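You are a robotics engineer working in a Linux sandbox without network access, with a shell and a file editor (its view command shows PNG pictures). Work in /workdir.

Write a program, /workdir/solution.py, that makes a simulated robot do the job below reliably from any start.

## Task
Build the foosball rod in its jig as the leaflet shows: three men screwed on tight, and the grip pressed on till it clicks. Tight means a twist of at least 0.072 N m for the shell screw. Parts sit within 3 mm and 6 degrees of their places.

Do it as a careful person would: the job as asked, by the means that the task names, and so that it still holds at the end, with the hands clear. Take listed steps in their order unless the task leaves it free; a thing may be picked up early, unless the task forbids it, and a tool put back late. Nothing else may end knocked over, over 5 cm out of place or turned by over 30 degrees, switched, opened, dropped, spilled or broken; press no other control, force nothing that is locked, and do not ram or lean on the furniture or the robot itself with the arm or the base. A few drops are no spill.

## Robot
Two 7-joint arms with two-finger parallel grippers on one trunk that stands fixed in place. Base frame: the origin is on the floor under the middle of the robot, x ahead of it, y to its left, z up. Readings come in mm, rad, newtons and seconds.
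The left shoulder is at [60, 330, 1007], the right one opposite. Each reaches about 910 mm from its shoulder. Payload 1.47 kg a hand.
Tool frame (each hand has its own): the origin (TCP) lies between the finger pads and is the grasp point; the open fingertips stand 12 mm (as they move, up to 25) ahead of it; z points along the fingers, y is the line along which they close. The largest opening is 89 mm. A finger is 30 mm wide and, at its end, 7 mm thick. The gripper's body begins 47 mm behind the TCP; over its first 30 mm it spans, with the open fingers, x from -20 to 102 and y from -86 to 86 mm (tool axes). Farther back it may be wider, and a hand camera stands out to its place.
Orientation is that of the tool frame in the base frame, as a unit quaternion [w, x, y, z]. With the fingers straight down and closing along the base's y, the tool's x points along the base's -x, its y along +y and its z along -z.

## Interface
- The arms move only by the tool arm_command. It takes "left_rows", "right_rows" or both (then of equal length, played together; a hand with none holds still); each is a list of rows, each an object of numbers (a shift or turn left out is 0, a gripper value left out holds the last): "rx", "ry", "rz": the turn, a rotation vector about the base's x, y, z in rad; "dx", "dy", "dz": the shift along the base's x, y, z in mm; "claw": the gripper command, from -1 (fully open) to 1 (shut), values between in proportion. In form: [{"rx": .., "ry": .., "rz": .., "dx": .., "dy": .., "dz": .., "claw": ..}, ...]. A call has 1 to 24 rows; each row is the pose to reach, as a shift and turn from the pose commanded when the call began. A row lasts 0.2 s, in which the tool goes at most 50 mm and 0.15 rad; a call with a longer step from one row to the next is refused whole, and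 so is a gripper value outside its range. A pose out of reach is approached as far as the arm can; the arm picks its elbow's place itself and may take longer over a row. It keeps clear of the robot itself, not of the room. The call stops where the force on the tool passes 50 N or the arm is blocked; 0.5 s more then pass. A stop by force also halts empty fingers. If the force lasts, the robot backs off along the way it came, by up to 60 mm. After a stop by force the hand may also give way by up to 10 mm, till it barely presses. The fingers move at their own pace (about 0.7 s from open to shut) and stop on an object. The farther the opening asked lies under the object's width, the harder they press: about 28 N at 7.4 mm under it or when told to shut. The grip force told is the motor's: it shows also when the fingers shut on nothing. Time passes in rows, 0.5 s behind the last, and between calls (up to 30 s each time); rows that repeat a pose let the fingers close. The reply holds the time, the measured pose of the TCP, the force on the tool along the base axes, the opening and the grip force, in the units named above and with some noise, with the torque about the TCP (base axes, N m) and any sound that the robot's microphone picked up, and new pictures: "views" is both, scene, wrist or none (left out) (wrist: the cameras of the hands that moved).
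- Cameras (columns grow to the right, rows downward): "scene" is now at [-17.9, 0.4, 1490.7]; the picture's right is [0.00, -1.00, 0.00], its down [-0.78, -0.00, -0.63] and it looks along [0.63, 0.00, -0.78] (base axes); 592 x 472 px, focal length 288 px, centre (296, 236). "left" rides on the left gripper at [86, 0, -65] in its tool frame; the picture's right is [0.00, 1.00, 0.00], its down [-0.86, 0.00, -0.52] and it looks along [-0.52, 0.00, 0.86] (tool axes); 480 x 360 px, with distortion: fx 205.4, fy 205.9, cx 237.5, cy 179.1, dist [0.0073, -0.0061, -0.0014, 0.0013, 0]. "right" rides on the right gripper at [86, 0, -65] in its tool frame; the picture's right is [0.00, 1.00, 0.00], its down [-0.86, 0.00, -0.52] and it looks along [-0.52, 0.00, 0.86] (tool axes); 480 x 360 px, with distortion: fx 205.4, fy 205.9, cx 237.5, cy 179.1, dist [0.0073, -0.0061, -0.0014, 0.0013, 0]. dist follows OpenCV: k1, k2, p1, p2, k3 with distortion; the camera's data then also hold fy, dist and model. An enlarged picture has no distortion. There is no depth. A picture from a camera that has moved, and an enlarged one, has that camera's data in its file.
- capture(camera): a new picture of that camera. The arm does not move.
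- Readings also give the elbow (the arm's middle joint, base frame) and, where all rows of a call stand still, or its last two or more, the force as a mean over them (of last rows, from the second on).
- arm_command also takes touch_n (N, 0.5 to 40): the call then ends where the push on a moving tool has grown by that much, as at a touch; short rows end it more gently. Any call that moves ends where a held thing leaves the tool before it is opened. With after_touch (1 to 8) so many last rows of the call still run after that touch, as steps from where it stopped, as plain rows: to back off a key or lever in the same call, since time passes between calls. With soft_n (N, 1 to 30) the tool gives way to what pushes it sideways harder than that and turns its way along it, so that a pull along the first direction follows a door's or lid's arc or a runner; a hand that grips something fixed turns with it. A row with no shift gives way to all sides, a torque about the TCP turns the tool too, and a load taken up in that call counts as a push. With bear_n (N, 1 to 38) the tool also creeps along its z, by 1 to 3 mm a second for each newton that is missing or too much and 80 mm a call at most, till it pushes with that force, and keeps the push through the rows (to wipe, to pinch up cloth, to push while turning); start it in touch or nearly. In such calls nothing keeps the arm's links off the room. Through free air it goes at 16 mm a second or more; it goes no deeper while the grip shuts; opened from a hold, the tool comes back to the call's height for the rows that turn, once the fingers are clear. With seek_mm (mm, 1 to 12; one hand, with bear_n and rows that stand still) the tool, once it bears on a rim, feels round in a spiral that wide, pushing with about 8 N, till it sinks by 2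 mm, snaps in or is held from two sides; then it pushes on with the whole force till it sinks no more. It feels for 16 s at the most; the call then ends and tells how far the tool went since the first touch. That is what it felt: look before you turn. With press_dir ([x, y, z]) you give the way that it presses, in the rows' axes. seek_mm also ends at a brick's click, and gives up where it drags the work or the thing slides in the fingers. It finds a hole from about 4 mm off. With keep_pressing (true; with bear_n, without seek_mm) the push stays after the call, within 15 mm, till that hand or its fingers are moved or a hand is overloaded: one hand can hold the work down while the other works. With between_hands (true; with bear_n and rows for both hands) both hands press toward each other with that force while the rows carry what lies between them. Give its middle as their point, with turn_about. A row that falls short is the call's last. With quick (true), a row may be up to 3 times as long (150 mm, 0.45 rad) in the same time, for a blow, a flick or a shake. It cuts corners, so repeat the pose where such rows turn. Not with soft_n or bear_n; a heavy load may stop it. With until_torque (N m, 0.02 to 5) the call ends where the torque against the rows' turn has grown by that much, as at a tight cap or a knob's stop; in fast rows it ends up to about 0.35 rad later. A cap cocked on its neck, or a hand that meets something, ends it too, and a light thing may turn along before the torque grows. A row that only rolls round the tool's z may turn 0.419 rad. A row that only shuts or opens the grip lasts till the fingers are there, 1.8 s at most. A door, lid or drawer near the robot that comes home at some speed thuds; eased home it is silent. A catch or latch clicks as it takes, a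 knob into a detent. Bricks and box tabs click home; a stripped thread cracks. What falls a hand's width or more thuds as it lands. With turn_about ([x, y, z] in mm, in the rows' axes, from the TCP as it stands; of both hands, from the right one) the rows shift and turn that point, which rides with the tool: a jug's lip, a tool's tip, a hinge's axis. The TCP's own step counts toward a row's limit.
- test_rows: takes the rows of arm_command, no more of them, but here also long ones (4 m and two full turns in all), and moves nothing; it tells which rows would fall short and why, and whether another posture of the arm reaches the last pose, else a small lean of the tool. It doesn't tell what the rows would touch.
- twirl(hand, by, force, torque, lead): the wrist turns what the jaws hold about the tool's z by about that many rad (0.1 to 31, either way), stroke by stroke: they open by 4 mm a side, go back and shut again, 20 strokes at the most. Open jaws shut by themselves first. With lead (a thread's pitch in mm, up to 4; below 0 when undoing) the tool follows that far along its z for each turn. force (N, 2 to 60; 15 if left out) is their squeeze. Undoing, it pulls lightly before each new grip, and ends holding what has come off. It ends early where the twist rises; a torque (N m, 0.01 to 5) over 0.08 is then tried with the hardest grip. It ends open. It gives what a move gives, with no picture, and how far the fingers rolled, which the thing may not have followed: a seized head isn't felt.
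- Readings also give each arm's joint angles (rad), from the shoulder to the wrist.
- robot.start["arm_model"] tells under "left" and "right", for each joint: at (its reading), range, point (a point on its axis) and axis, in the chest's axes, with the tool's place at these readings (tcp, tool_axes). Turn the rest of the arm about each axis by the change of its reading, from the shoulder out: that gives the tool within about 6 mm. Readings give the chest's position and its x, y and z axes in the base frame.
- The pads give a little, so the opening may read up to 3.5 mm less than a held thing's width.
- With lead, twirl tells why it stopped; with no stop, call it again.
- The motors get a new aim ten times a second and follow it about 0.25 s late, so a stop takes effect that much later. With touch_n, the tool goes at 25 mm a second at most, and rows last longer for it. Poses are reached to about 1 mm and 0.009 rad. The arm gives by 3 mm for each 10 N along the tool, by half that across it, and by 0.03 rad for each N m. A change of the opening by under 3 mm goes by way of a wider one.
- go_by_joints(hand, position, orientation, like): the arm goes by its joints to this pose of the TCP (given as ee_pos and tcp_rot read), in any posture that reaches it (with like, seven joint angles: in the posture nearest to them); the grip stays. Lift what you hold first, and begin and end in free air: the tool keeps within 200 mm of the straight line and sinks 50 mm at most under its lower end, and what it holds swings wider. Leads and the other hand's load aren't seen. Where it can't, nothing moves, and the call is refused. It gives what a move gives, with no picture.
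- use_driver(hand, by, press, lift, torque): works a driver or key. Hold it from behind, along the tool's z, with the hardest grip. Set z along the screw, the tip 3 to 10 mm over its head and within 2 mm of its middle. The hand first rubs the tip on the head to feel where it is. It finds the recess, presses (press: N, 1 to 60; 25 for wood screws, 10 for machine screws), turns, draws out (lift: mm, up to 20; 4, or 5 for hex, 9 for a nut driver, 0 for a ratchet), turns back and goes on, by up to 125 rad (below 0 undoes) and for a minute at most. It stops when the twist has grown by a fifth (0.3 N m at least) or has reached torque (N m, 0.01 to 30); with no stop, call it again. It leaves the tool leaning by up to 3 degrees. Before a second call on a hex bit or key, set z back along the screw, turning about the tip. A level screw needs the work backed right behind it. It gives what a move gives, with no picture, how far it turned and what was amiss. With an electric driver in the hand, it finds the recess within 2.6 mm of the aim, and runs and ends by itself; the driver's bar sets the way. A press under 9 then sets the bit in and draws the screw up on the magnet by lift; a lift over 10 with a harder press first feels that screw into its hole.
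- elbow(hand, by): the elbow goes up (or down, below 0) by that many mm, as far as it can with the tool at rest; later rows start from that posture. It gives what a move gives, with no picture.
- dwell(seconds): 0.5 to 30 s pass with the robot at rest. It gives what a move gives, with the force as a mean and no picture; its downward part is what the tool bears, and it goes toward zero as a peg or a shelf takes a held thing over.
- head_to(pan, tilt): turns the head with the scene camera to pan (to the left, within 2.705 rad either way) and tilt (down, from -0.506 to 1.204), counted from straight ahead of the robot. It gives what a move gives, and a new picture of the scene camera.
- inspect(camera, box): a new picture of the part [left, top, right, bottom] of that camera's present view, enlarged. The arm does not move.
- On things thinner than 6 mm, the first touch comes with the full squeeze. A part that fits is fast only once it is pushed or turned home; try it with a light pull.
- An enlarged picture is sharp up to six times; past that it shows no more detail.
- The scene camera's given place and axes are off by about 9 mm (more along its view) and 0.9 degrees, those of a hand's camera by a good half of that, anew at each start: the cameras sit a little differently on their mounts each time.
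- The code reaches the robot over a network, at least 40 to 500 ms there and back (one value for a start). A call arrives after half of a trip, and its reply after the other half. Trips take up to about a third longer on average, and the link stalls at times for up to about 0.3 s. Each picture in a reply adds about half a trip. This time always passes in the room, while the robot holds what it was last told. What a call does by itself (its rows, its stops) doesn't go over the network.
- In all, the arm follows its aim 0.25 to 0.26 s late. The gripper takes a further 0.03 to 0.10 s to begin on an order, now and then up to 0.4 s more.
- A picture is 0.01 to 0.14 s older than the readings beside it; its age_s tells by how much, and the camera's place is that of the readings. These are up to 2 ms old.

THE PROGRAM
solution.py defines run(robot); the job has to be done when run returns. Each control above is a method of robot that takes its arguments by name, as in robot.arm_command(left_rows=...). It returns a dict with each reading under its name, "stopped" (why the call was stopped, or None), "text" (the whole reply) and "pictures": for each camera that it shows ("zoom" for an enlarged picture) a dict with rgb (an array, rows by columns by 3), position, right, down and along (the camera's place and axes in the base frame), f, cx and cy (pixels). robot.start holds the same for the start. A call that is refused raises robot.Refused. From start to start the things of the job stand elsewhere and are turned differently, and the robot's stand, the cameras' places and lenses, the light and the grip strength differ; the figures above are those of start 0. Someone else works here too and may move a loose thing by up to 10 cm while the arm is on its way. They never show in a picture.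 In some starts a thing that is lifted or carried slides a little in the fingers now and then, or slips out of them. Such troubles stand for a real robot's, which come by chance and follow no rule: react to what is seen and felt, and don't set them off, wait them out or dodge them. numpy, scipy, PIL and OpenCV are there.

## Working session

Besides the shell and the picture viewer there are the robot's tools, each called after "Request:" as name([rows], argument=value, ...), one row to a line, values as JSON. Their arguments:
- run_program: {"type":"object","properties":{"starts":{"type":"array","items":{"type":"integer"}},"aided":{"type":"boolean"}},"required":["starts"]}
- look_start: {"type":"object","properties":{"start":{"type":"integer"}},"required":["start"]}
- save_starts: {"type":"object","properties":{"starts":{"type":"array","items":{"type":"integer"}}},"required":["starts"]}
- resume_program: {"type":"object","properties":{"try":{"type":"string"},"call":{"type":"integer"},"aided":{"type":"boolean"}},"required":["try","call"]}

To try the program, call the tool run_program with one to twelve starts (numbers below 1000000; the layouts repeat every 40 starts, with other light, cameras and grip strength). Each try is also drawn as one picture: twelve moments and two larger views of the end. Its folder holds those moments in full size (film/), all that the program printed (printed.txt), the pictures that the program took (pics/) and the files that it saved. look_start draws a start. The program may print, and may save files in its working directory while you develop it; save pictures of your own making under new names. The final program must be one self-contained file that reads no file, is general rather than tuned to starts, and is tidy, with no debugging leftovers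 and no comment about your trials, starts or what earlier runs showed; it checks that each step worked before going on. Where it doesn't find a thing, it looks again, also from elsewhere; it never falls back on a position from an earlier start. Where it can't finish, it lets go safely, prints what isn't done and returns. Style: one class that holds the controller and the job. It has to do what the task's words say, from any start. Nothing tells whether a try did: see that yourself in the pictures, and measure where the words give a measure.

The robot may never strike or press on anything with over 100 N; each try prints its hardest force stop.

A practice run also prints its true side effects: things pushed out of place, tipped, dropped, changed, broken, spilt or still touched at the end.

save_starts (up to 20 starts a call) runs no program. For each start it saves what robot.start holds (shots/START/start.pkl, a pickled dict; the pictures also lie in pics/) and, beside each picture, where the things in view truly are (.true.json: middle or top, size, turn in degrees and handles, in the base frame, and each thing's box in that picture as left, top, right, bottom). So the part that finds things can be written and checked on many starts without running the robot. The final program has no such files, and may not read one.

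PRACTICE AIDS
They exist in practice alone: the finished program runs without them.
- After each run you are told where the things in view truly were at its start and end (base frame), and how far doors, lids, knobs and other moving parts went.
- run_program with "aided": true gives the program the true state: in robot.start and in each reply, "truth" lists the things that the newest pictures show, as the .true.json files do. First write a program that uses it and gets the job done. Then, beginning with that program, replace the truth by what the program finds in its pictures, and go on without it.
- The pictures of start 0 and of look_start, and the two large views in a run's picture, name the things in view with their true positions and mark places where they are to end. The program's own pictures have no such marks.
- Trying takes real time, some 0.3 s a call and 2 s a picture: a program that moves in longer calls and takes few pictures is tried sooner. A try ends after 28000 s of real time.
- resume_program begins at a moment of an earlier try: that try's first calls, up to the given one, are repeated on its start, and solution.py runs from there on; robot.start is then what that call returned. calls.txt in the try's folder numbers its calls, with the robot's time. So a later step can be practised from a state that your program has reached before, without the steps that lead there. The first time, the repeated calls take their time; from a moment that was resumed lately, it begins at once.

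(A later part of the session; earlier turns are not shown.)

```bash
cd /workdir; ls; ls dev | head -80; wc -l dev/p*.py dev/devwrap.py; ls runs | tail -20
```

```text
dev
pics
runs
shots
solution.py
start0
a1.py
a2.py
a3.py
a4.py
a5.py
a6.py
a7.py
a8.py
base.py
cal26.pkl
devwrap.py
e1.py
e2.py
e3.py
geo.py
lay.py
lg.py
m.png
m1.png
mk.sh
mont.py
off.py
p1_geo.py
p2_models.py
p3_core.py
p3_old.py
p4_job.py
p4_old.py
r1.py
s1.py
s10.py
s11.py
s12.py
s2.py
s3.py
s4.py
s5.py
s6.py
s7.py
s8.py
s9.py
t1.py
t2.py
t3.py
x1.py
x10.py
x11.py
x2.py
x3.py
x4.py
x5.py
x6.py
x7.py
x8.py
x9.py
xfull.py
   325 dev/p1_geo.py
   417 dev/p2_models.py
   382 dev/p3_core.py
   339 dev/p3_old.py
   599 dev/p4_job.py
   255 dev/p4_old.py
    89 dev/devwrap.py
  2406 total
023_start46
023_start47
023_start48
023_start49
024_start2
025_start2
026_start2
027_start0
028_start2
028_start4
029_start2
030_start2
031_start0
031_start1
031_start3
031_start5
031_start6
031_start7
031_start8
031_start9
```

```bash
cd /workdir; cat dev/p1_geo.py dev/p2_models.py
```

```text
"""Builds the foosball rod: back shells, rod, front shells, screws, grip.

Lengths are in mm, angles in rad. A pose is a 4 x 4 matrix in the base frame.
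"""
from functools import partial
from itertools import islice, product
from types import SimpleNamespace as Record

import cv2
import numpy as np
from scipy.optimize import least_squares
from scipy.spatial import ConvexHull, cKDTree
from scipy.spatial.transform import Rotation

# ------------------------------------------------------------------ geometry

UP = np.array([0.0, 0.0, 1.0])


def turn(vector):
    return Rotation.from_rotvec(vector).as_matrix()


def turn_vector(matrix):
    return Rotation.from_matrix(matrix).as_rotvec()


def pose(position=(0, 0, 0), rotation=np.eye(3)):
    matrix = np.eye(4)
    matrix[:3, :3], matrix[:3, 3] = rotation, position
    return matrix


def flat(position, yaw):
    return pose(position, turn(UP * yaw))


def shifted(matrix, shift):
    return pose(matrix[:3, 3] + shift, matrix[:3, :3])


def inverse(matrix):
    return pose(-matrix[:3, :3].T @ matrix[:3, 3], matrix[:3, :3].T)


def apply(matrix, points):
    return np.asarray(points, float) @ matrix[:3, :3].T + matrix[:3, 3]


def yaw_of(matrix):
    return np.arctan2(matrix[1, 0], matrix[0, 0])


def unit(vector):
    return np.asarray(vector, float) / max(np.linalg.norm(vector), 1e-9)


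def wrap(angle):
    return (angle + np.pi) % (2 * np.pi) - np.pi


def swing(a, b):
    """The smallest turn, as a vector, that takes direction a to direction b."""
    axis = np.cross(a, b)
    return unit(axis) * np.arctan2(np.linalg.norm(axis), np.dot(a, b))


def tool_axes(heading, lean=(0, 0, 0)):
    """Fingers down, the camera's side toward heading, then leaned by a turn."""
    return turn(lean) @ turn(UP * heading) @ np.diag([1.0, -1.0, -1.0])


def heading_and_lean(rotation):
    lean = swing(-UP, rotation[:3, 2])
    return yaw_of(turn(-lean) @ rotation[:3, :3]), lean


def gap(a, b):
    """How far two poses lie apart; a turn counts as at an arm of 100 mm."""
    return np.linalg.norm(np.r_[a[:3, 3] - b[:3, 3], 100 * turn_vector(a[:3, :3] @ b[:3, :3].T)])


def corners(x, y, z):
    return np.array([(a, b, c) for a in x for b in y for c in z], float)


def ring(radius, count=16, phase=0.0):
    angles = phase + np.arange(count) * 2 * np.pi / count
    return radius * np.c_[np.cos(angles), np.sin(angles)]


def lathe(profile, count=16, phase=0.0):
    """Points of a body round the x axis, from pairs of (x, radius)."""
    return np.vstack([np.c_[np.full(count, x), ring(r, count, phase)] for x, r in profile])


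# ------------------------------------------------------------------- cameras

def make_view(picture, mount_error=np.zeros(6)):
    """A picture with its camera, the camera's mounting error taken out."""
    axes = np.array([picture["right"], picture["down"], picture["along"]]).T
    axes = Rotation.from_matrix(axes).as_matrix()
    return Record(
        picture=picture, rgb=picture["rgb"], hidden=[],
        position=np.array(picture["position"], float) + axes @ mount_error[:3],
        axes=axes @ turn(mount_error[3:]),
        f=np.array([picture["f"], picture.get("fy", picture["f"])]),
        centre=np.array([picture["cx"], picture["cy"]]) - 0.5,
        dist=np.array(picture.get("dist", np.zeros(5)), float))


def distortion(view, xy):
    k1, k2, p1, p2, _ = view.dist
    x, y = xy[..., 0], xy[..., 1]
    r2 = np.minimum(x * x + y * y, 3.0)
    radial = k1 * r2 + k2 * r2 * r2
    return np.stack([x * radial + 2 * p1 * x * y + p2 * (r2 + 2 * x * x),
                     y * radial + p1 * (r2 + 2 * y * y) + 2 * p2 * x * y], -1)


def project(view, points):
    local = (np.asarray(points, float) - view.position) @ view.axes
    xy = local[..., :2] / np.maximum(local[..., 2:], 1.0)
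    if view.dist.any():
        xy = xy + distortion(view, xy)
    return xy * view.f + view.centre


def ray(view, pixel):
    seen = xy = (np.asarray(pixel, float) - view.centre) / view.f
    for _ in range(3):
        xy = seen - distortion(view, xy)
    return np.concatenate([xy, np.ones_like(xy[..., :1])], -1) @ view.axes.T


def at_height(view, pixel, z):
    direction = ray(view, pixel)
    return view.position + direction * ((z - view.position[2]) / direction[..., 2:])


def in_picture(view, pixels, margin=2):
    size = np.array(view.rgb.shape[1::-1])
    return np.all((pixels >= margin) & (pixels <= size - 1 - margin), -1)


def pixels_per_mm(view, point):
    return view.f[0] / max((np.asarray(point) - view.position) @ view.axes[:, 2], 1.0)


def sample(image, pixels):
    pixels = np.clip(pixels, -1e4, 1e4).astype(np.float32)
    return cv2.remap(image, pixels[..., 0], pixels[..., 1], cv2.INTER_LINEAR,
                     borderMode=cv2.BORDER_REPLICATE)


def plan_grid(frame, half, step):
    """Points on a frame's xy plane: x grows with the columns, y with the rows."""
    x, y = (np.arange(-round(h / step), round(h / step) + 1) * step for h in half)
    x, y = np.meshgrid(x, y)
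    return apply(frame, np.stack([x, y, np.zeros_like(x)], -1))


def plan_picture(views, grid):
    """The views' colours on a grid of points, and where any view sees them."""
    colours = np.zeros(grid.shape, np.float32)
    seen = np.zeros(grid.shape[:2], bool)
    for view in views:
        pixels = project(view, grid)
        shown = in_picture(view, pixels, 0) & ~seen
        if view.hidden:
            shown &= sample(silhouette(view, view.hidden), pixels) == 0
        colours[shown] = sample(view.rgb, pixels)[shown]
        seen |= shown
    return colours, seen


def silhouette(view, bodies):
    """The pixels that convex bodies cover."""
    mask = np.zeros(view.rgb.shape[:2], np.uint8)
    for body in bodies:
        hull = cv2.convexHull(np.round(np.clip(project(view, body), -2e4, 2e4) * 8).astype(np.int32))
        cv2.fillConvexPoly(mask, hull, 255, shift=3)
    return mask


def redness(rgb):
    """High on the red plastic, also under glare; near zero on wood, steel and table."""
    rgb = rgb.astype(np.float32)
    return rgb[..., 0] - 2 * rgb[..., 1] + rgb[..., 2]


def colours_of(rgb):
    return 60 * np.log(rgb.astype(np.float32) + 30)


def whiteness(rgb):
    """High on steel and paper, low on all that is coloured or dark; on a logarithmic scale."""
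    return 60 * np.log(rgb.min(-1).astype(np.float32) + 15)


def peak_offset(before, at, after):
    return 0.5 * (before - after) / np.minimum(before - 2 * at + after, -1e-6)


# --------------------------------------------------------------- outline fit

def edge_points(solid, pixels, spacing):
    """Points along a closed chain of corners, with their outward normals."""
    points, normals = [], []
    middle = pixels.mean(0)
    for i in range(len(solid)):
        j = (i + 1) % len(solid)
        along = pixels[j] - pixels[i]
        length = np.linalg.norm(along)
        if length < 0.3 * spacing:
            continue
        normal = np.array([along[1], -along[0]]) / length
        normal *= np.sign(normal @ (pixels[i] - middle))
        count = int(min(max(1, round(length / spacing)), 80))
        share = (np.arange(count)[:, None] + 0.5) / count
        points.append(solid[i] + share * (solid[j] - solid[i]))
        normals.append(np.tile(normal, (count, 1)))
    if not points:
        return np.zeros((0, 3)), np.zeros((0, 2))
    return np.vstack(points), np.vstack(normals)


def depth_inside(hull, pixels):
    """How far each pixel lies inside a convex polygon (below 0 outside)."""
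    along = np.roll(hull, -1, 0) - hull
    normals = np.c_[along[:, 1], -along[:, 0]]
    normals /= np.maximum(np.linalg.norm(normals, axis=1, keepdims=True), 1e-9)
    normals *= np.sign(((hull - hull.mean(0)) * normals).sum(1, keepdims=True))
    return ((hull * normals).sum(1) - pixels @ normals.T).min(1)


def outline(view, model, place):
    """The model's visible border points (its own frame) and their normals in the picture."""
    scale = pixels_per_mm(view, place[:3, 3])
    spacing = max(model.spacing * scale, 2.0)
    hulls = []
    for part in model.parts + model.covers:
        pixels = project(view, apply(place, part))
        order = cv2.convexHull(pixels.astype(np.float32), returnPoints=False)[:, 0]
        hulls.append((part[order], pixels[order]))
    points, normals = [], []
    for i, (solid, hull) in enumerate(hulls[:len(model.parts)]):
        found, normal = edge_points(solid, hull, spacing)
        pixels = project(view, apply(place, found))
        keep = model.real(found)
        for j, (_, other) in enumerate(hulls):
            if j != i and len(other) > 2:
                keep &= depth_inside(other, pixels + normal * 0.8 * scale) < -0.3 * scale
        points.append(found[keep])
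        normals.append(normal[keep])
    for mark in model.marks:
        if (view.position - apply(place, mark[0])) @ place[:3, 2] > 0:
            found, normal = edge_points(mark, project(view, apply(place, mark)), spacing / 2)
            points.append(found)
            normals.append(-normal)
    points, normals = np.vstack(points), np.vstack(normals)
    pixels = project(view, apply(place, points))
    keep = in_picture(view, pixels, 3)
    if view.hidden and len(points):
        keep &= sample(silhouette(view, view.hidden), pixels[None])[0] == 0
    return points[keep], normals[keep]


def find_edges(image, pixels, normals, reach, least):
    """Along each normal: the offset of the steepest fall of the image, and whether it is clear."""
    steps = np.arange(-int(reach) - 2, int(reach) + 3, dtype=float)
    profiles = sample(image, pixels[:, None] + steps[None, :, None] * normals[:, None])
    fall = (profiles[:, :-2] - profiles[:, 2:]).reshape(len(pixels), len(steps) - 2, -1)
    fall = fall[..., 0] if fall.shape[2] == 1 else np.linalg.norm(fall, axis=2)
    steps = steps[1:-1]
    best = 1 + np.argmax((fall * (1 - 0.4 * np.abs(steps) / steps[-1]))[:, 1:-1], 1)
    before, at, after = (fall[np.arange(len(best)), best + k] for k in (-1, 0, 1))
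    clear = (at > least) & (at >= 0.9 * np.maximum(before, after))
    return steps[best] + np.clip(peak_offset(before, at, after), -1, 1), clear


def fit_outline(views, model, guess, freedom, reaches=(4, 2, 1, 0.7)):
    """Fits a model's pose to its borders in the views.

    freedom is the guess's uncertainty along and about the model's own axes.
    Gives the pose and the share of the border that was found where it belongs.
    """
    images = [cv2.GaussianBlur(model.channel(view.rgb), (0, 0), 1.0) for view in views]
    freedom, change = np.asarray(freedom, float), np.zeros(6)

    def placed(values):
        return guess @ pose(values[:3] * freedom[:3], turn(values[3:] * freedom[3:]))

    share = 0.0
    for reach in reaches:
        place, matches, total = placed(change), [], 0
        for view, image in zip(views, images):
            points, normals = outline(view, model, place)
            if not len(points):
                continue
            scale = pixels_per_mm(view, place[:3, 3])
            pixels = project(view, apply(place, points))
            offsets, clear = find_edges(image, pixels, normals, max(reach * scale, 2), model.contrast)
            targets = pixels + offsets[:, None] * normals
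            matches.append((view, points[clear], normals[clear], targets[clear], scale))
            total += len(points)
        if sum(len(match[1]) for match in matches) < 10:
            return place, 0.0

        def misses(values):
            return np.concatenate([
                ((project(view, apply(placed(values), points)) - targets) * normals).sum(1) / scale
                for view, points, normals, targets, scale in matches])

        for _ in range(4):
            miss = misses(change)
            slope = np.array([(misses(change + 1e-3 * e) - miss) / 1e-3 for e in np.eye(6)]).T
            weight = 1 / (1 + (miss / (0.25 * reach)) ** 2) / 0.4 ** 2
            change -= np.linalg.solve(slope.T @ (slope * weight[:, None]) + np.eye(6),
                                      slope.T @ (miss * weight) + change)
        grain = max(1 / match[4] for match in matches)
        share = np.sum(np.abs(misses(change)) < model.slack + 0.5 * grain) / total
    return placed(change), share


# ------------------------------------------------------- the jig and its parts
# The jig's frame: the origin is on the plate under the rod's axis, at the
# middle nest; x points from the men's feet to their heads, y to the rod's stop.

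USUAL_HEIGHT = 760.0  # of the plate above the floor; only a first guess for the search
PLATE_THICK = 18.0
NESTS = (-190.0, 0.0, 190.0)
LABELS = np.array([(-87.0, y, 0.0) for y in NESTS])
LABEL_SIZE = (11.0, 26.0)
STOP_FACE = 451.4
SHELL_THICK = 12.4
HOLE = np.array([-19.0, 0.0, SHELL_THICK])
ROD_LENGTH, ROD_RADIUS = 900.0, 8.0
ROD_ON_REST = np.array([121.0, 0.0, 2.0])
GRIP_LENGTH, GRIP_WIDTH, GRIP_DEPTH = 110.0, 31.0, 60.0
SCREW_LENGTH, HEAD_HEIGHT, HEAD_RADIUS, SHANK_RADIUS = 26.0, 4.0, 4.5, 2.5
TWIST = 0.13  # N m; well over the 0.072 that counts as tight
WIND_UP = 0.6  # N m for each rad that the hand gives while the screw stands still
TABLE = ((-213.0, 330.0), (-625.0, 625.0))
PLATE = ((-94.0, 56.0), (-245.0, 245.0))
FIXTURES = [  # x range, y range, top
    (*PLATE, 0.0),
    ((-25, 25), (245, 470), 0.0),
    ((-25, 25), (451, 470), 30.0),
    ((106, 136), (-284, 284), -10.0),
    ((100, 142), (256, 284), 6.0),
    ((100, 142), (-284, -256), 6.0),
    ((-164, -132), (72, 198), -4.0),
] + [((-36, 28), (y + a, y + b), 3.5) for y in NESTS for a, b in ((-23.5, -16.5), (16.5, 23.5))]
NAMES = {"back": "back shell", "front": "front shell", "rod": "rod", "screw": "screw", "grip": "grip",
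         "driver": "screwdriver"}
ATTEMPTS, SWEEPS = 5, 6


def half_man(side):
    """The convex pieces of a shell: torso, head, legs and the black foot.

    The origin is on the rod's axis, x points to the head, z from back to front.
    """
    rim = []
    for inset, z in ((0.0, 0.0), (0.0, SHELL_THICK - 0.5), (0.5, SHELL_THICK)):
        for x, y, radius, quarter in ((18.0, 11.05, 5.0, 0), (-27.0, 13.05, 3.0, 1)):
            for angle in (quarter + np.linspace(0, 1, 4)) * np.pi / 2:
                a, b = x + (radius - inset) * np.cos(angle), y + (radius - inset) * np.sin(angle)
                rim += [(a, b, z), (a, -b, z)]
    head = np.vstack([np.c_[ring(11.1 * np.cos(a), 24) + (32.4, 0), np.full(24, 10.5 * np.sin(a))]
                      for a in np.linspace(0, 1.4, 7)])
    legs = np.vstack([corners([-30], (-10.1, 10.1), (0, 5.3)), corners([-62], (-7.6, 7.6), (0, 5.3))])
    foot = corners((-77, -62), (-11, 11), (0, 6.5))
    return [part * (1, 1, side) for part in (np.array(rim), head, legs, foot)]


def make_model(parts, covers=(), marks=(), real=None, channel=redness, contrast=7.0, spacing=1.5, slack=0.4):
    """parts give the outline, covers only hide it, marks are light patches on the upper face."""
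    return Record(parts=list(parts), covers=list(covers), marks=list(marks), channel=channel,
< truncated lines 381-464 >
...rray([[-1.0], [1.0]])
WRIST_BACK, WRIST_ASIDE, ARM_REACH = 247.0, 76.0, 637.0


def make_row(start, goal, opening=None):
    values = np.r_[goal[:3, 3] - start[:3, 3], turn_vector(goal[:3, :3] @ start[:3, :3].T)]
    row = dict(zip(("dx", "dy", "dz", "rx", "ry", "rz"), values.tolist()))
    if opening is not None:
        row["claw"] = float(1 - 2 * opening / FULL_OPENING)
    return row


def finger_reach(opening):
    """How far the fingertips stand ahead of the TCP."""
    return np.interp(opening, [0, 16, 32, 45, 60, 75, 89], [24.6, 25.3, 24.8, 23.7, 21.3, 17.5, 12.4])


def finger_boxes(opening):
    """Low and high corners of the boxes that hold the fingers, in the tool's frame."""
    tip, inner = finger_reach(opening), opening / 2
    boxes = []
    for width, thick, start, end in ((15, 7, 0, 38), (9, 13, 8, 38), (12, 24, 34, 75)):
        for side in (-1, 1):
            y = sorted((side * inner, side * (inner + thick)))
            boxes.append(((-width, y[0], tip - end), (width, y[1], tip - start)))
    return np.array(boxes, float)


def hand_boxes(opening):
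    body = [((-22, -60, -80), (22, 60, -40)), ((-45, -45, -260), (45, 45, -75)),
            ((20, -45, -110), (110, 45, -47))]
    return np.concatenate([finger_boxes(opening), body])


def box_corners(box):
    return corners(*np.transpose(box))


def box_clearance(boxes, points):
    """The least distance from the points to the boxes; below 0 where one is inside."""
    if not len(points):
        return 99.0
    beyond = np.maximum(boxes[:, None, 0] - points, points - boxes[:, None, 1])
    return float((np.linalg.norm(np.maximum(beyond, 0), axis=2) + np.minimum(beyond.max(2), 0)).min())


# ---------------------------------------------------------------- recognition

def find_label(view, frame, window, step):
    """The pixel at the middle of the FOOT label that lies near the frame's origin, or None."""
    half = np.array(LABEL_SIZE) / 2
    size, rim = np.round(2 * half[::-1] / step).astype(int), int(round(1.5 / step))
    pattern = np.zeros(size + 2 * rim, np.float32)
    pattern[rim:-rim, rim:-rim] = 1
    matches = []
    for height in np.arange(-(window // 8), window // 8 + 1) * 6:
        grid = plan_grid(shifted(frame, UP * height), half + window + 3, step)
        colours, seen = plan_picture([view], grid)
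        white = cv2.morphologyEx(colours.min(2), cv2.MORPH_CLOSE, np.ones((rim * 3 // 4 * 2 + 1,) * 2, np.uint8))
        _, score, _, (column, row) = cv2.minMaxLoc(cv2.matchTemplate(white, pattern, cv2.TM_CCOEFF_NORMED))
        if seen[row:row + pattern.shape[0], column:column + pattern.shape[1]].all():
            matches.append((score, grid[0, 0], white, column + rim, row + rim))
    if not matches or max(match[0] for match in matches) < 0.65:
        return None
    _, origin, white, column, row = max(matches, key=lambda match: match[0])

    def edge(profile, guess):
        """Where the profile falls fastest near the guess."""
        fall = -np.gradient(cv2.GaussianBlur(profile[None], (0, 0), 1.0)[0])
        low = max(guess - rim + 1, 1)
        k = low + int(np.argmax(fall[low:min(guess + rim - 1, len(fall) - 1)]))
        return step * (k + np.clip(peak_offset(*fall[k - 1:k + 2]), -1, 1))

    # The label's near edge is not used: the plate's bright rim runs beside it.
    x = edge(white[row + rim // 2:row + size[0] - rim // 2].mean(0), column + size[1]) - half[0]
    along = white[:, column + rim:column + size[1] - rim].mean(1)
    first, last = edge(-along, row), edge(along, row + size[0])
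    if abs(last - first - LABEL_SIZE[1]) > 1.0 + 1.5 / pixels_per_mm(view, frame[:3, 3]):
        return None
    return project(view, origin + frame[:3, :3] @ (x, (first + last) / 2, 0))


def turned_patterns(pattern, count, span=2 * np.pi):
    """A square pattern turned about its middle, with each turn's angle."""
    middle = (pattern.shape[0] - 1) / 2
    for angle in (np.arange(count) - count // 2) * span / count:
        matrix = cv2.getRotationMatrix2D((middle, middle), -np.degrees(angle), 1.0)
        yield angle, cv2.warpAffine(pattern, matrix, pattern.shape)


def best_matches(image, pattern, count, span=2 * np.pi):
    """For each pixel the best score of the turned pattern there, and that turn."""
    best, angles = np.full(image.shape, -np.inf, np.float32), np.zeros(image.shape)
    for angle, turned in turned_patterns(pattern, count, span):
        score = cv2.filter2D(image, -1, turned, borderType=cv2.BORDER_CONSTANT)
        angles[score > best] = angle
        best = np.maximum(best, score)
    return best, angles


def footprint(parts, radius, step, margin, holes=()):
    """A pattern that sums to 1 on the parts' plan and counts a margin round it against it."""
    size = int(radius / step)
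    mask = np.zeros((2 * size + 1, 2 * size + 1), np.uint8)
    for value, bodies in ((1, parts), (0, holes)):
        for body in bodies:
            hull = cv2.convexHull(np.round((body[:, :2] / step + size) * 16).astype(np.int32))
            cv2.fillConvexPoly(mask, hull, value, shift=4)
    around = cv2.dilate(mask, np.ones((3, 3), np.uint8), iterations=round(margin / step)) - mask
    return (mask / mask.sum() - 0.5 * around / around.sum()).astype(np.float32)


def find_jig(view, height):
    """A first pose of the jig, from its wooden outline in the scene picture."""
    step = 4.0
    grid = plan_grid(flat((650, 0, height), 0), (500, 900), step)
    colours, _ = plan_picture([view], grid)
    red, green, blue = np.moveaxis(colours, 2, 0)
    wood = ((green > 1.25 * blue) & (red > green) & (red < 1.7 * green) & (green > 50)).astype(np.float32)
    pattern = footprint([corners(x, y, [0]) for x, y, _ in FIXTURES[:2]], 500, step, 16)
    score, angles = best_matches(wood, pattern, 41, 1.2)
    best = np.unravel_index(np.argmax(score), score.shape)
    return flat(grid[best], angles[best]) if score[best] > 0.45 else None


def has_stripe(views, place):
    points = apply(place, corners((3, 4.5, 6), np.linspace(-10, 10, 6), [SHELL_THICK]))
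    beside = apply(place, corners((-9, -6), np.linspace(-10, 10, 6), [SHELL_THICK]))
    stripe, seen = plan_picture(views, points[None])
    face, face_seen = plan_picture(views, beside[None])
    if not (seen.any() and face_seen.any()):
        return False
    return bool(np.median(stripe[seen][:, 1]) > 1.2 * np.median(face[face_seen][:, 1]) + 15
                and np.median(redness(stripe)[seen]) < 0.5 * np.median(redness(face)[face_seen]))


def find_red_parts(views, frame, half, support):
    """The shells and grips that lie round a frame's origin; support gives the height under a point."""
    step = 2.0
    grid = plan_grid(shifted(frame, UP * 8), half, step)
    colours, _ = plan_picture(views, grid)
    red = np.clip((redness(colours) - 15) / 25, 0, 1) * (colours[..., 1] - colours[..., 2] < 0.22 * colours[..., 0])
    red = red.astype(np.float32)
    guesses = []
    for shape, parts in (("shell", BACK[:3]), ("grip", [GRIP])):
        score, angles = best_matches(red, footprint(parts, 76, step, 8), 36)
        peaks = (score > 0.5) & (score == cv2.dilate(score, np.ones((9, 9), np.uint8)))
        guesses += [(score[i], shape, grid[i], angles[i] + yaw_of(frame)) for i in zip(*np.nonzero(peaks))]
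    found = []
    for _, shape, point, yaw in sorted(guesses, key=lambda guess: -guess[0])[:40]:
        body = apply(flat(point, yaw), (-5, 0, 0))
        if any(thing.share > 0.8 and thing.tree.query(body)[0] < 14 for thing in found):
            continue
        showing = [view for view in views if in_picture(view, project(view, point), -20)]
        for kind in ("grip",) if shape == "grip" else ("back", "front"):
            z = support(point) + RESTING_HEIGHT[kind]
            middle = z + (SHELL_THICK / 2 - RESTING_HEIGHT[kind]) * (shape == "shell")
            start = at_height(showing[0], project(showing[0], point), middle) if showing else point
            place, share = fit_outline(showing, MODELS[kind], flat((*start[:2], z), yaw),
                                       (10, 10, 0.1, 0.001, 0.001, 0.2), (7, 4, 2, 1))
            if share > 0.5 and (kind == "grip" or has_stripe(showing, flat(
                    (*place[:2, 3], support(point)), yaw_of(place))) == (kind == "front")):
                found.append(Record(kind=kind, pose=place, share=share, tree=cKDTree(apply(place, CLOUDS[kind]))))
    things = []
    for thing in sorted(found, key=lambda thing: -thing.share):
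        core = apply(thing.pose, [(x, 0, 0) for x in (-40, -20, 0, 20)])
        if all(np.sum(other.tree.query(core)[0] < 16) < 2 for other in things):
            things.append(thing)
    return [Record(kind=thing.kind, pose=thing.pose, share=thing.share, done=False) for thing in things]


def bodies_of(kind, place):
    return [apply(place, body) for body in BODIES[kind]]


def fit_screw(view, blob, floor):
    """The pose of a standing or lying screw that covers a patch of pixels best, and how well."""
    pixels = np.argwhere(blob)[:, ::-1]
    points = at_height(view, pixels, floor + 3)
    axis = np.linalg.svd(points - points.mean(0), full_matrices=False)[2][0]
    guesses = [(pose(at_height(view, pixels.mean(0), floor + 16) - UP * 16, STANDING),
                (0.01, 1.5, 1.5, 0.001, 0.001, 0.001), 0.08)]
    for way in (axis, -axis):
        lying = flat(points.mean(0) - 14.5 * way - UP * 0.5, np.arctan2(way[1], way[0])) @ LYING
        guesses.append((lying, (2, 2, 0.01, 0.001, 0.001, 0.15), 0.0))
    fits = []
    for guess, freedom, bonus in guesses:
        place, _ = fit_outline([view], MODELS["far screw"], guess, freedom, (1.5, 1))
        cover = silhouette(view, bodies_of("screw", place)) > 0
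        fits.append((place, np.sum(cover & blob) / np.sum(cover | blob) + bonus))
    return max(fits, key=lambda fit: fit[1])


def find_screws(views, frame, half, support, known):
    """The screws round a frame's origin, the likeliest first; known are the bodies of other things."""
    found = []
    for view in views:
        scale = pixels_per_mm(view, at_height(view, np.array(view.rgb.shape[1::-1]) / 2, frame[2, 3]))
        white = cv2.GaussianBlur(whiteness(view.rgb), (0, 0), 0.5 * scale)
        wide, narrow = (cv2.getStructuringElement(cv2.MORPH_ELLIPSE, (round(radius * scale) * 2 + 1,) * 2)
                        for radius in (7, 2))
        relief = cv2.morphologyEx(cv2.morphologyEx(white, cv2.MORPH_CLOSE, narrow), cv2.MORPH_TOPHAT, wide)
        bright = (relief > np.maximum(22, 0.5 * cv2.dilate(relief, narrow))).astype(np.uint8)
        bright[silhouette(view, view.hidden + known) > 0] = 0
        _, labels, stats, middles = cv2.connectedComponentsWithStats(bright)
        areas = stats[:, cv2.CC_STAT_AREA] / scale ** 2
        for label in np.nonzero((areas > 30) & (areas < 320))[0]:
            point, blob = at_height(view, middles[label], frame[2, 3] + 10), labels == label
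            if np.any(np.abs(apply(inverse(frame), point)[:2]) > half):
                continue
            mask = blob.astype(np.uint8)
            around = cv2.dilate(mask, wide) > cv2.dilate(mask, narrow)
            red, _, blue = view.rgb[blob].mean(0)
            if red < 1.6 * blue and np.percentile(white[around], 80) < np.median(white[blob]) - 25:
                place, share = fit_screw(view, blob, support(point))
                if share > 0.45:
                    found.append(Record(kind="screw", pose=place, share=share, done=False))
    screws = []
    for screw in sorted(found, key=lambda screw: -screw.share):
        if all(np.linalg.norm(middle_of(screw) - middle_of(other)) > 9 for other in screws):
            screws.append(screw)
    return screws


def off_table(views, grid, size):
    """Where a patch of at least this many cells lacks the table's tint."""
    colours, seen = plan_picture(views, grid)
    tint = np.log((colours[..., 2] + 8) / (colours[..., 0] + 8))
    odd = seen & (tint < 0.4 * np.percentile(tint[seen], 70))
    return cv2.morphologyEx(odd.astype(np.uint8), cv2.MORPH_OPEN, np.ones((size, size), np.uint8)) > 0


def find_leaflet(views, table):
    """The pose of the leaflet's stand behind the rod's rest, from its lower edge, or None."""
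    grid = plan_grid(table @ pose((246, 0, 0)), (84, 450), 3.0)
    paper = off_table(views, grid, 7)
    rows = max(np.split(np.arange(len(paper)), np.nonzero(paper.sum(1) < 8)[0]), key=len)[1:]
    if len(rows) < 100:
        return None
    edge = apply(inverse(table), grid[rows, paper[rows].argmax(1)])
    inner = edge[len(edge) // 5:-len(edge) // 5]
    slope, offset = np.polyfit(inner[:, 1], inner[:, 0], 1)
    along = edge[edge[:, 0] < offset + slope * edge[:, 1] + 12, 1]
    half = LEAFLET[:, 1].max() / np.hypot(1, slope)
    y = along.max() - half if slope > 0 else along.min() + half
    return table @ flat((offset + slope * y, y, 0), -np.arctan(slope))


def find_drivers(views, frame, half, support):
    """The screwdriver, told by its handle's orange ends and dark middle; a list of one or none."""
    step, turns = 3.0, 72
    grid = plan_grid(shifted(frame, UP * 20), half, step)
    colours, seen = plan_picture(views, grid)
    red, green, blue = np.moveaxis(colours, 2, 0)
    orange = (red > 1.55 * green) & (red > 2 * blue) & (green - blue > 0.12 * red)
    dark = off_table(views, grid, 1) & (colours.max(2) < np.median(colours.max(2)[seen])) & (red < 1.7 * blue)
    ends, middle = ([corners(x, (-y, y), [0]) for x, y in spans]
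                    for spans in ([((-49, -35), 13), ((27, 49), 12)], [((-31, 22), 14)]))
    scores = np.array([[cv2.filter2D(mask.astype(np.float32), -1, turned)
                        for _, turned in turned_patterns(footprint(parts, 63, step, 9), turns)]
                       for mask, parts in ((orange, ends), (dark, middle))])
    score = np.sqrt(np.maximum(scores, 0).prod(0))
    index, row, column = np.unravel_index(np.argmax(score), score.shape)
    point, yaw = grid[row, column], 2 * np.pi * index / turns + yaw_of(frame)
    fits = [fit_outline(views, MODELS["driver"],
                        flat((*point[:2], support(point) + RESTING_HEIGHT["driver"]), way) @ pose((51, 0, 0)) @ TIP_DOWN,
                        (8, 8, 0.1, 0.001, 0.001, 0.1), (8, 4, 2, 1)) for way in (yaw, yaw + np.pi)]
    place, share = max(fits, key=lambda fit: fit[1])
    return [Record(kind="driver", pose=place, share=share, done=False)] if score.max() > 0.25 and share > 0.5 else []


def find_clutter(views, table, known):
    """Points of whatever else lies on the table."""
    height = 32.0
    grid = plan_grid(table @ pose((*np.mean(TABLE, 1), height / 2)), np.ptp(TABLE, axis=1) / 2 - 12, 3.0)
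    margin = corners((-5, 5), (-5, 5), [0])
    grown = [(body[:, None] + margin).reshape(-1, 3) for body in known]
    points = grid[off_table([Record(**{**vars(view), "hidden": grown}) for view in views], grid, 4)]
    return np.vstack([points + UP * z for z in (-height / 4, height / 8, height / 2)])
```

```bash
cd /workdir; cat dev/p3_core.py
```

```text
def reach_margin(hand, tool):
    """How much farther the arm could stretch at this pose of the tool."""
    toward = tool[:3, 3] - WRIST_BACK * tool[:3, 2] - SHOULDER[hand]
    aside = toward - (toward @ tool[:3, 2]) * tool[:3, 2]
    return ARM_REACH - np.linalg.norm(toward - WRIST_ASIDE * unit(aside))


def raised(hand, tool, lift):
    """The pose lifted, and drawn in where the arm would be too short for that."""
    higher = shifted(tool, UP * lift)
    short = min(reach_margin(hand, tool), 25) - reach_margin(hand, higher)
    return shifted(higher, 1.5 * max(short, 0) * unit((SHOULDER[hand] - tool[:3, 3]) * (1, 1, 0)))


def bearing(hand, tool):
    """The direction from the shoulder to the wrist."""
    x, y, _ = tool[:3, 3] - WRIST_BACK * tool[:3, 2] - SHOULDER[hand]
    return np.arctan2(y, x)


def wrist_twist(hand, tool):
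    return wrap(heading_and_lean(tool)[0] - bearing(hand, tool))


def within_reach(hand, tool):
    """The arm gets there with the last joint off its stops and the wrist still bent."""
    toward = unit(tool[:3, 3] - WRIST_BACK * tool[:3, 2] - SHOULDER[hand])
    margin = reach_margin(hand, tool)
    return (6 < margin < ARM_REACH - 170 and abs(wrist_twist(hand, tool)) < 2.65
            and np.arcsin(toward @ tool[:3, 2]) < np.interp(margin, (0, 100, 300), (0.85, 0.5, 0.15)))


def grasp_options(thing, square):
    """Ways to grip a resting thing: cost, tool pose and the width between the fingers.

    Square ones hold it as it has to be held to be fitted or used.
    """
    yaw, floor = yaw_of(thing.pose), apply(thing.pose, CLOUDS[thing.kind])[:, 2].min()
    headings, rolls, pitches = (yaw, yaw + np.pi), (0, 0.1, -0.1), np.linspace(-0.6, 0.6, 9)
    depth, least, lift = 12.0, 3.5, 1.5
    if thing.kind == "screw":
        spots, rolls, depth, least, lift = [(0, (24, 0, 0), 2 * HEAD_RADIUS)], [0], 6.0, 4.0, 1.0
        headings = np.arange(24) * np.pi / 12
    elif thing.kind == "driver":
        spots, rolls = [(0, (-58, 0, 0), HANDLE_WIDTH)], np.linspace(-0.45, 0.45, 7)
        if square:
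            headings, pitches = [yaw + np.pi], [-0.2]
    elif thing.kind == "grip":
        spots = [(abs(x + 15) / 40, (x, 0, 0), GRIP_WIDTH) for x in (-15, 0, -30, 15, 30)[:3 if square else 5]]
        rolls = np.linspace(-0.48, 0.48, 9)
        if square:
            headings, pitches = [yaw + np.pi], np.linspace(-0.3, 0.3, 7)
    else:
        top, least = SHELL_THICK * (thing.kind == "front"), 1.0
        spots = [(abs(x + 5) / 40, (x, 0, top), 32.0) for x in (-5, -15, 5, -25)]
        spots += [(2.0, (32.4, 0, top), 22.0), (2.0, (-50, 0, top), 19.0)]
        if square:
            headings, rolls, pitches = [yaw], [0], (0, 0.12, -0.12)
            spots = [(0, (-26, 0, top), 32.0)]
            if thing.kind == "back":
                spots, lift = [(abs(x + 2) / 40, (x, 0, top), 32.0) for x in (-2, -14)], 4.8
    for (cost, point, width), heading, pitch, roll in product(spots, headings, pitches, rolls):
        rotation = tool_axes(heading) @ turn((0, pitch, 0)) @ turn((roll, 0, 0))
        tool = pose(apply(thing.pose, point) - rotation[:, 2] * (finger_reach(width) - depth), rotation)
        tips = corners((-15, 15), np.array([-1, 1]) * (width / 2 + 11), [finger_reach(width)])
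        back = max(floor + lift - apply(tool, tips)[:, 2].min(), 0) / -rotation[2, 2]
        if depth - back >= least:
            yield cost + 3 * abs(pitch) + 5 * abs(roll), tool @ pose((0, 0, -back)), width


def held_as(thing, tool):
    """The thing's pose in the tool's frame; a grip rolls its flats against the pads."""
    in_hand = inverse(tool) @ thing.pose
    if thing.kind in ("grip", "driver"):
        in_hand = in_hand @ pose((0, 0, 0), turn((np.arctan(in_hand[1, 2] / in_hand[1, 1]), 0, 0)))
    return in_hand


def driving_pose(in_hand, tip, azimuth):
    """The tool's pose that holds the screwdriver upright on a point, the fingers pointing to azimuth."""
    x, y, _ = STANDING.T @ in_hand[2, :3]
    rotation = turn(UP * (azimuth - np.arctan2(y, x))) @ STANDING.T
    return pose(tip - rotation @ DRIVER_TIP, rotation) @ inverse(in_hand)


def outward(hand, point):
    return np.arctan2(*(point - SHOULDER[hand])[1::-1])


def driving_span(hand, in_hand, head):
    """How far the hand can circle round a screw to either side."""
    return max((span for span in np.arange(0.5, 1.12, 0.05) if reach_margin(
        hand, driving_pose(in_hand, head + UP * 10, outward(hand, head) + span)) > 18), default=0.0)


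def cheapest(plans):
    return min(filter(None, plans), key=lambda plan: plan.cost, default=None)


class Trouble(Exception):
    """A step has not worked."""


class OutOfReach(Trouble):
    """An arm has fallen short of a pose."""


class RodBuilder:
    """The controller and the job."""

    def __init__(self, robot):
        self.robot = robot
        self.readings = dict(robot.start)
        self.cameras = dict(robot.start["pictures"])
        self.mounts = {}
        for hand in HANDS:
            view = make_view(self.cameras[hand])
            self.mounts[hand] = inverse(self.tool(hand)) @ pose(view.position, view.axes)
        self.mount_error = {camera: np.zeros(6) for camera in CAMERAS}
        self.sightings = []
        self.jig = None
        self.things = []
        self.clutter = np.zeros((0, 3))
        self.held = {hand: None for hand in HANDS}
        self.failed_grasps = []
        self.heard = ""

    # ---------------------------------------------------------------- readings

    def call(self, control, **arguments):
        reply = getattr(self.robot, control)(**arguments)
        self.readings.update(reply)
        self.heard += reply.get("heard", "")
        return reply

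    def tool(self, hand):
        w, x, y, z = self.readings[hand + "_tcp_rot"]
        return pose(self.readings[hand + "_ee_pos"], Rotation.from_quat([x, y, z, w]).as_matrix())

    def opening(self, hand):
        return self.readings[hand + "_gripper_width"]

    def force(self, hand):
        return np.array(self.readings[hand + "_contact_force"])

    def in_jig(self, point):
        return apply(inverse(self.jig), point)

    # ------------------------------------------------------------------ motion

    def path(self, hand, goal):
        """The poses on the way to a goal, by share of the way, and the turn that it takes."""
        start = self.tool(hand)
        (heading, lean), (end_heading, end_lean) = heading_and_lean(start), heading_and_lean(goal)
        twist = SIDE[hand] * self.readings[hand + "_joint angles"][6]
        twist += wrap(wrist_twist(hand, start) - twist)
        change = wrap(end_heading - heading)
        if abs(change) > 0.5:
            change = wrist_twist(hand, goal) - twist + bearing(hand, goal) - bearing(hand, start)

        def at(share):
            return pose(start[:3, 3] + share * (goal[:3, 3] - start[:3, 3]),
                        tool_axes(heading + share * change, lean + share * (end_lean - lean)))

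        return at, np.hypot(change, 1.3 * np.linalg.norm(end_lean - lean))

    def move(self, goals, step=40.0, hold=0, opening=None, **options):
        """Moves the hands together in straight lines; gives why they stopped early, or None."""
        paths = {hand: self.path(hand, goal) for hand, goal in goals.items()}
        count = max(max(angle / 0.13, np.linalg.norm(at(1)[:3, 3] - at(0)[:3, 3]) / step)
                    for at, angle in paths.values())
        shares = np.r_[np.linspace(0, 1, int(count) + 2), np.ones(hold)]
        for first in range(0, len(shares) - 1, 22):
            rows = {hand + "_rows": [make_row(at(shares[first]), at(share), opening)
                                     for share in shares[first + 1:first + 23]]
                    for hand, (at, _) in paths.items()}
            stopped = self.call("arm_command", **rows, **options)["stopped"]
            if stopped:
                return stopped
        return None

    def go(self, goals, **options):
        """A move through free air, which has to arrive."""
        for _ in range(3):
            stopped = self.move(goals, **options)
            self.check_load()
            if stopped and "force" in stopped:
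                raise Trouble("a hand met something on its way")
            if all(gap(self.tool(hand), goal) < 5 for hand, goal in goals.items()):
                return
        raise OutOfReach("a pose is out of reach")

    def swing_to(self, hand, goal, wrist_bend=None):
        """Goes by the joints, which also brings the elbow back up."""
        margins, margin = (0, 160, 330, 450), reach_margin(hand, goal)
        shoulder, elbow = (np.interp(margin, margins, angles)
                           for angles in ((1.1, 0.43, -0.06, -0.5), (0.7, 1.89, 2.56, 2.9)))
        like = [-SIDE[hand] * bearing(hand, goal), shoulder, 0, elbow, 0,
                wrist_bend or np.pi - shoulder - elbow, SIDE[hand] * wrist_twist(hand, goal)]
        x, y, z, w = Rotation.from_matrix(goal[:3, :3]).as_quat().tolist()
        try:
            self.call("go_by_joints", hand=hand, position=goal[:3, 3].tolist(), orientation=[w, x, y, z],
                      like=[float(angle) for angle in like])
        except self.robot.Refused:
            pass
        self.check_load()
        if gap(self.tool(hand), goal) > 10:
            self.go({hand: goal})

    def follow(self, hand, poses, **options):
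        """Passes through poses that lie no more than a row apart."""
        start = self.tool(hand)
        return self.call("arm_command", **{hand + "_rows": [make_row(start, at) for at in poses]}, **options)["stopped"]

    def above(self, hand, tool, level):
        """The pose lifted until all that the hand carries is over a level."""
        return raised(hand, tool, max(level - self.lowest(hand, tool), 0.0))

    def rise(self, hand, level):
        goal = self.above(hand, self.tool(hand), level)
        if gap(goal, self.tool(hand)) > 3:
            self.go({hand: goal}, step=30)

    def travel(self, hand, goal, opening=None, alone=True):
        """Up, across over whatever stands in between, and down to the goal."""
        other = HANDS[hand == "left"]
        if alone:
            self.park(other)
        level = self.top_between(self.tool(hand)[:3, 3], goal[:3, 3]) + 12
        if self.held[hand] or gap(self.tool(hand), goal) < 110:
            try:
                self.rise(hand, level)
                self.go({hand: self.above(hand, goal, level)}, opening=opening, hold=1)
                if gap(self.tool(hand), goal) > 3:
                    self.go({hand: goal}, step=15, hold=1)
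                return
            except OutOfReach:
                pass
        self.rise(hand, level + SWING_SAG)
        self.swing_to(hand, self.above(hand, goal, level + SWING_SAG))
        self.go({hand: goal}, step=25, opening=opening, hold=1)

    def park(self, *hands):
        for hand in hands:
            goal = pose(PARKING[hand], tool_axes(SIDE[hand] * np.pi / 2))
            if gap(self.tool(hand), goal) > 20:
                self.rise(hand, self.top_between(self.tool(hand)[:3, 3], PARKING[hand]) + 12 + SWING_SAG)
                self.swing_to(hand, goal)

    def lowest(self, hand, tool):
        points = np.vstack([box_corners(box) for box in finger_boxes(30.0)[:2]])
        if self.held[hand]:
            points = np.vstack([points, apply(self.held[hand].in_hand, CLOUDS[self.held[hand].kind])])
        return apply(tool, points)[:, 2].min()

    def top_between(self, start, end):
        if self.jig is None:
            return -np.inf
        points = self.obstacles()
        way = (end - start)[:2]
        share = np.clip((points[:, :2] - start[:2]) @ way / max(way @ way, 1e-9), 0, 1)
        near = np.linalg.norm(points[:, :2] - start[:2] - np.outer(share, way), axis=1) < 110
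        near &= points[:, 2] < self.jig[2, 3] + 60
        return points[near, 2].max(initial=self.jig[2, 3] + 15)

    def obstacles(self, but=None):
        held = [but, *self.held.values()]
        return np.vstack([apply(self.jig, FIXTURE_CLOUD), self.clutter] + [
            apply(thing.pose, CLOUDS[thing.kind]) for thing in self.things
            if not any(thing is other for other in held)])

    def check_load(self):
        for hand, thing in self.held.items():
            if thing and self.opening(hand) < thing.gripped_width - 3.5:
                self.held[hand] = None
                raise Trouble(f"the {NAMES[thing.kind]} slipped out of the {hand} hand")

    # ----------------------------------------------------------------- looking

    def aim(self, camera):
        """The camera's view as it stands now, without taking a picture."""
        picture = dict(self.cameras[camera])
        if camera in HANDS:
            place = self.tool(camera) @ self.mounts[camera]
            picture.update(zip(("right", "down", "along", "position"), place[:3].T))
        return make_view(picture, self.mount_error[camera])

    def enlarge(self, camera, middle, zoom):
        size = np.array(self.cameras[camera]["rgb"].shape[1::-1])
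        half = size / 2 / np.clip(zoom, 1, 6)
        middle = np.clip(middle, half, size - half)
        box = np.clip(np.round([*(middle - half), *(middle + half)]), 0, [*size, *size])
        picture = self.call("inspect", camera=camera, box=box.tolist())["pictures"]["zoom"]
        view = make_view(picture, self.mount_error[camera])
        if camera in HANDS:
            view.hidden = [apply(self.tool(camera), box_corners(box + FINGER_MARGIN))
                           for box in finger_boxes(self.opening(camera))]
        return view

    def look(self, camera, points):
        """An enlarged picture that holds these points."""
        view = self.aim(camera)
        size = np.array(view.rgb.shape[1::-1])
        pixels = np.clip(project(view, points), 0, size)
        low, high = pixels.min(0), pixels.max(0)
        return self.enlarge(camera, (low + high) / 2, (size / np.maximum(high - low, 1)).min())

    # ------------------------------------------------------------- calibration

    def sight_label(self, camera, index, window):
        frame = self.jig @ pose(LABELS[index])
        half = np.array(LABEL_SIZE) / 2 + window
        if not in_picture(self.aim(camera), project(self.aim(camera), frame[:3, 3]), 20):
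            return False
        view = self.look(camera, apply(frame, corners(*np.c_[-half, half], [0])))
        pixel = find_label(view, frame, window, 0.4 if camera == "scene" else 0.15)
        if pixel is not None:
            self.sightings.append((camera, {**view.picture, "rgb": None}, index, pixel))
            self.adjust()
        return pixel is not None

    def adjust(self):
        """Fits the jig's pose and the cameras' mounting errors to all sightings of its labels."""
        spread = np.array([5.0, 5.0, 5.0, 0.008, 0.008, 0.008])

        def misses(values):
            jig, errors = flat(values[:3], values[3]), dict(zip(CAMERAS, values[4:].reshape(3, 6)))
            result = [errors[camera] / spread / (1.5 if camera == "scene" else 1) for camera in CAMERAS]
            result.append([(values[2] - USUAL_HEIGHT) / 40, values[3]])
            for camera, picture, index, pixel in self.sightings:
                view, label = make_view(picture, errors[camera]), apply(jig, LABELS[index])
                miss = (project(view, label) - pixel) / 0.6
                result.append(miss / (1 + (miss / 4) ** 2) ** 0.25)
            return np.concatenate(result)

        first = np.r_[self.jig[:3, 3], yaw_of(self.jig), np.ravel([self.mount_error[c] for c in CAMERAS])]
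        values = least_squares(misses, first, x_scale=np.r_[3, 3, 3, 0.006, np.tile(spread, 3)]).x
        self.jig = flat(values[:3], values[3])
        self.mount_error = dict(zip(CAMERAS, values[4:].reshape(3, 6)))

    def turn_head(self, pan, tilt):
        self.cameras["scene"] = self.call("head_to", pan=pan, tilt=tilt)["pictures"]["scene"]

    def locate_jig(self):
        for pan, tilt in ((0.0, 0.85), (0.4, 0.85), (-0.4, 0.85), (0.0, 0.6)):
            self.turn_head(pan, tilt)
            self.jig, self.sightings = find_jig(self.aim("scene"), USUAL_HEIGHT), []
            if self.jig is not None and sum(self.sight_label("scene", i, 45) for i in (1, 0, 2)) >= 2:
                return
        self.jig = None
        raise Trouble("the jig is not to be seen")

    def calibrate(self, hand):
        """Looks at two of the jig's labels from all round, to learn how the hand's camera sits."""
        pair = (1, 1 + int(SIDE[hand]))
        middle = apply(self.jig, LABELS[list(pair)].mean(0))
        heading, count = outward(hand, middle), 0
        for index, (twist, lean, distance) in enumerate((
                (2.3, 0, 240), (0.8, 0.35, 170), (-0.8, -0.35, 260), (-2.3, 0, 170),
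                (-1.5, 0.3, 220), (0, 0, 170), (1.5, -0.3, 220))):
            rotation = tool_axes(heading - SIDE[hand] * twist, turn(UP * heading)[:, 0] * lean)
            tool = pose(middle - rotation @ apply(self.mounts[hand], (0, 0, distance)), rotation)
            if within_reach(hand, tool):
                self.travel(hand, tool)
                self.call("dwell", seconds=0.5)
                for label in pair:
                    count += self.sight_label(hand, label, np.interp(count, (0, 1, 4), (35, 22, 8)))
            if index >= 3 and count >= 7:
                return
        raise Trouble(f"the {hand} camera does not find the jig's labels")

    def table_views(self):
        """The whole table in enlarged pictures of the scene camera."""
        view = self.aim("scene")
        pixels = project(view, apply(self.jig, corners(*TABLE, [-PLATE_THICK])))
        size = np.array(view.rgb.shape[1::-1])
        low, high = np.clip(pixels.min(0) - 4, 0, size), np.clip(pixels.max(0) + 4, 0, size)
        zoom = min(size[1] / (high[1] - low[1]), 4.5)
        width = size[0] / zoom
        count = int(np.ceil((high[0] - low[0] - 12) / (width - 12)))
        return [self.enlarge("scene", (column, (low[1] + high[1]) / 2), zoom)
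                for column in np.linspace(low[0] + width / 2, high[0] - width / 2, count)]
```

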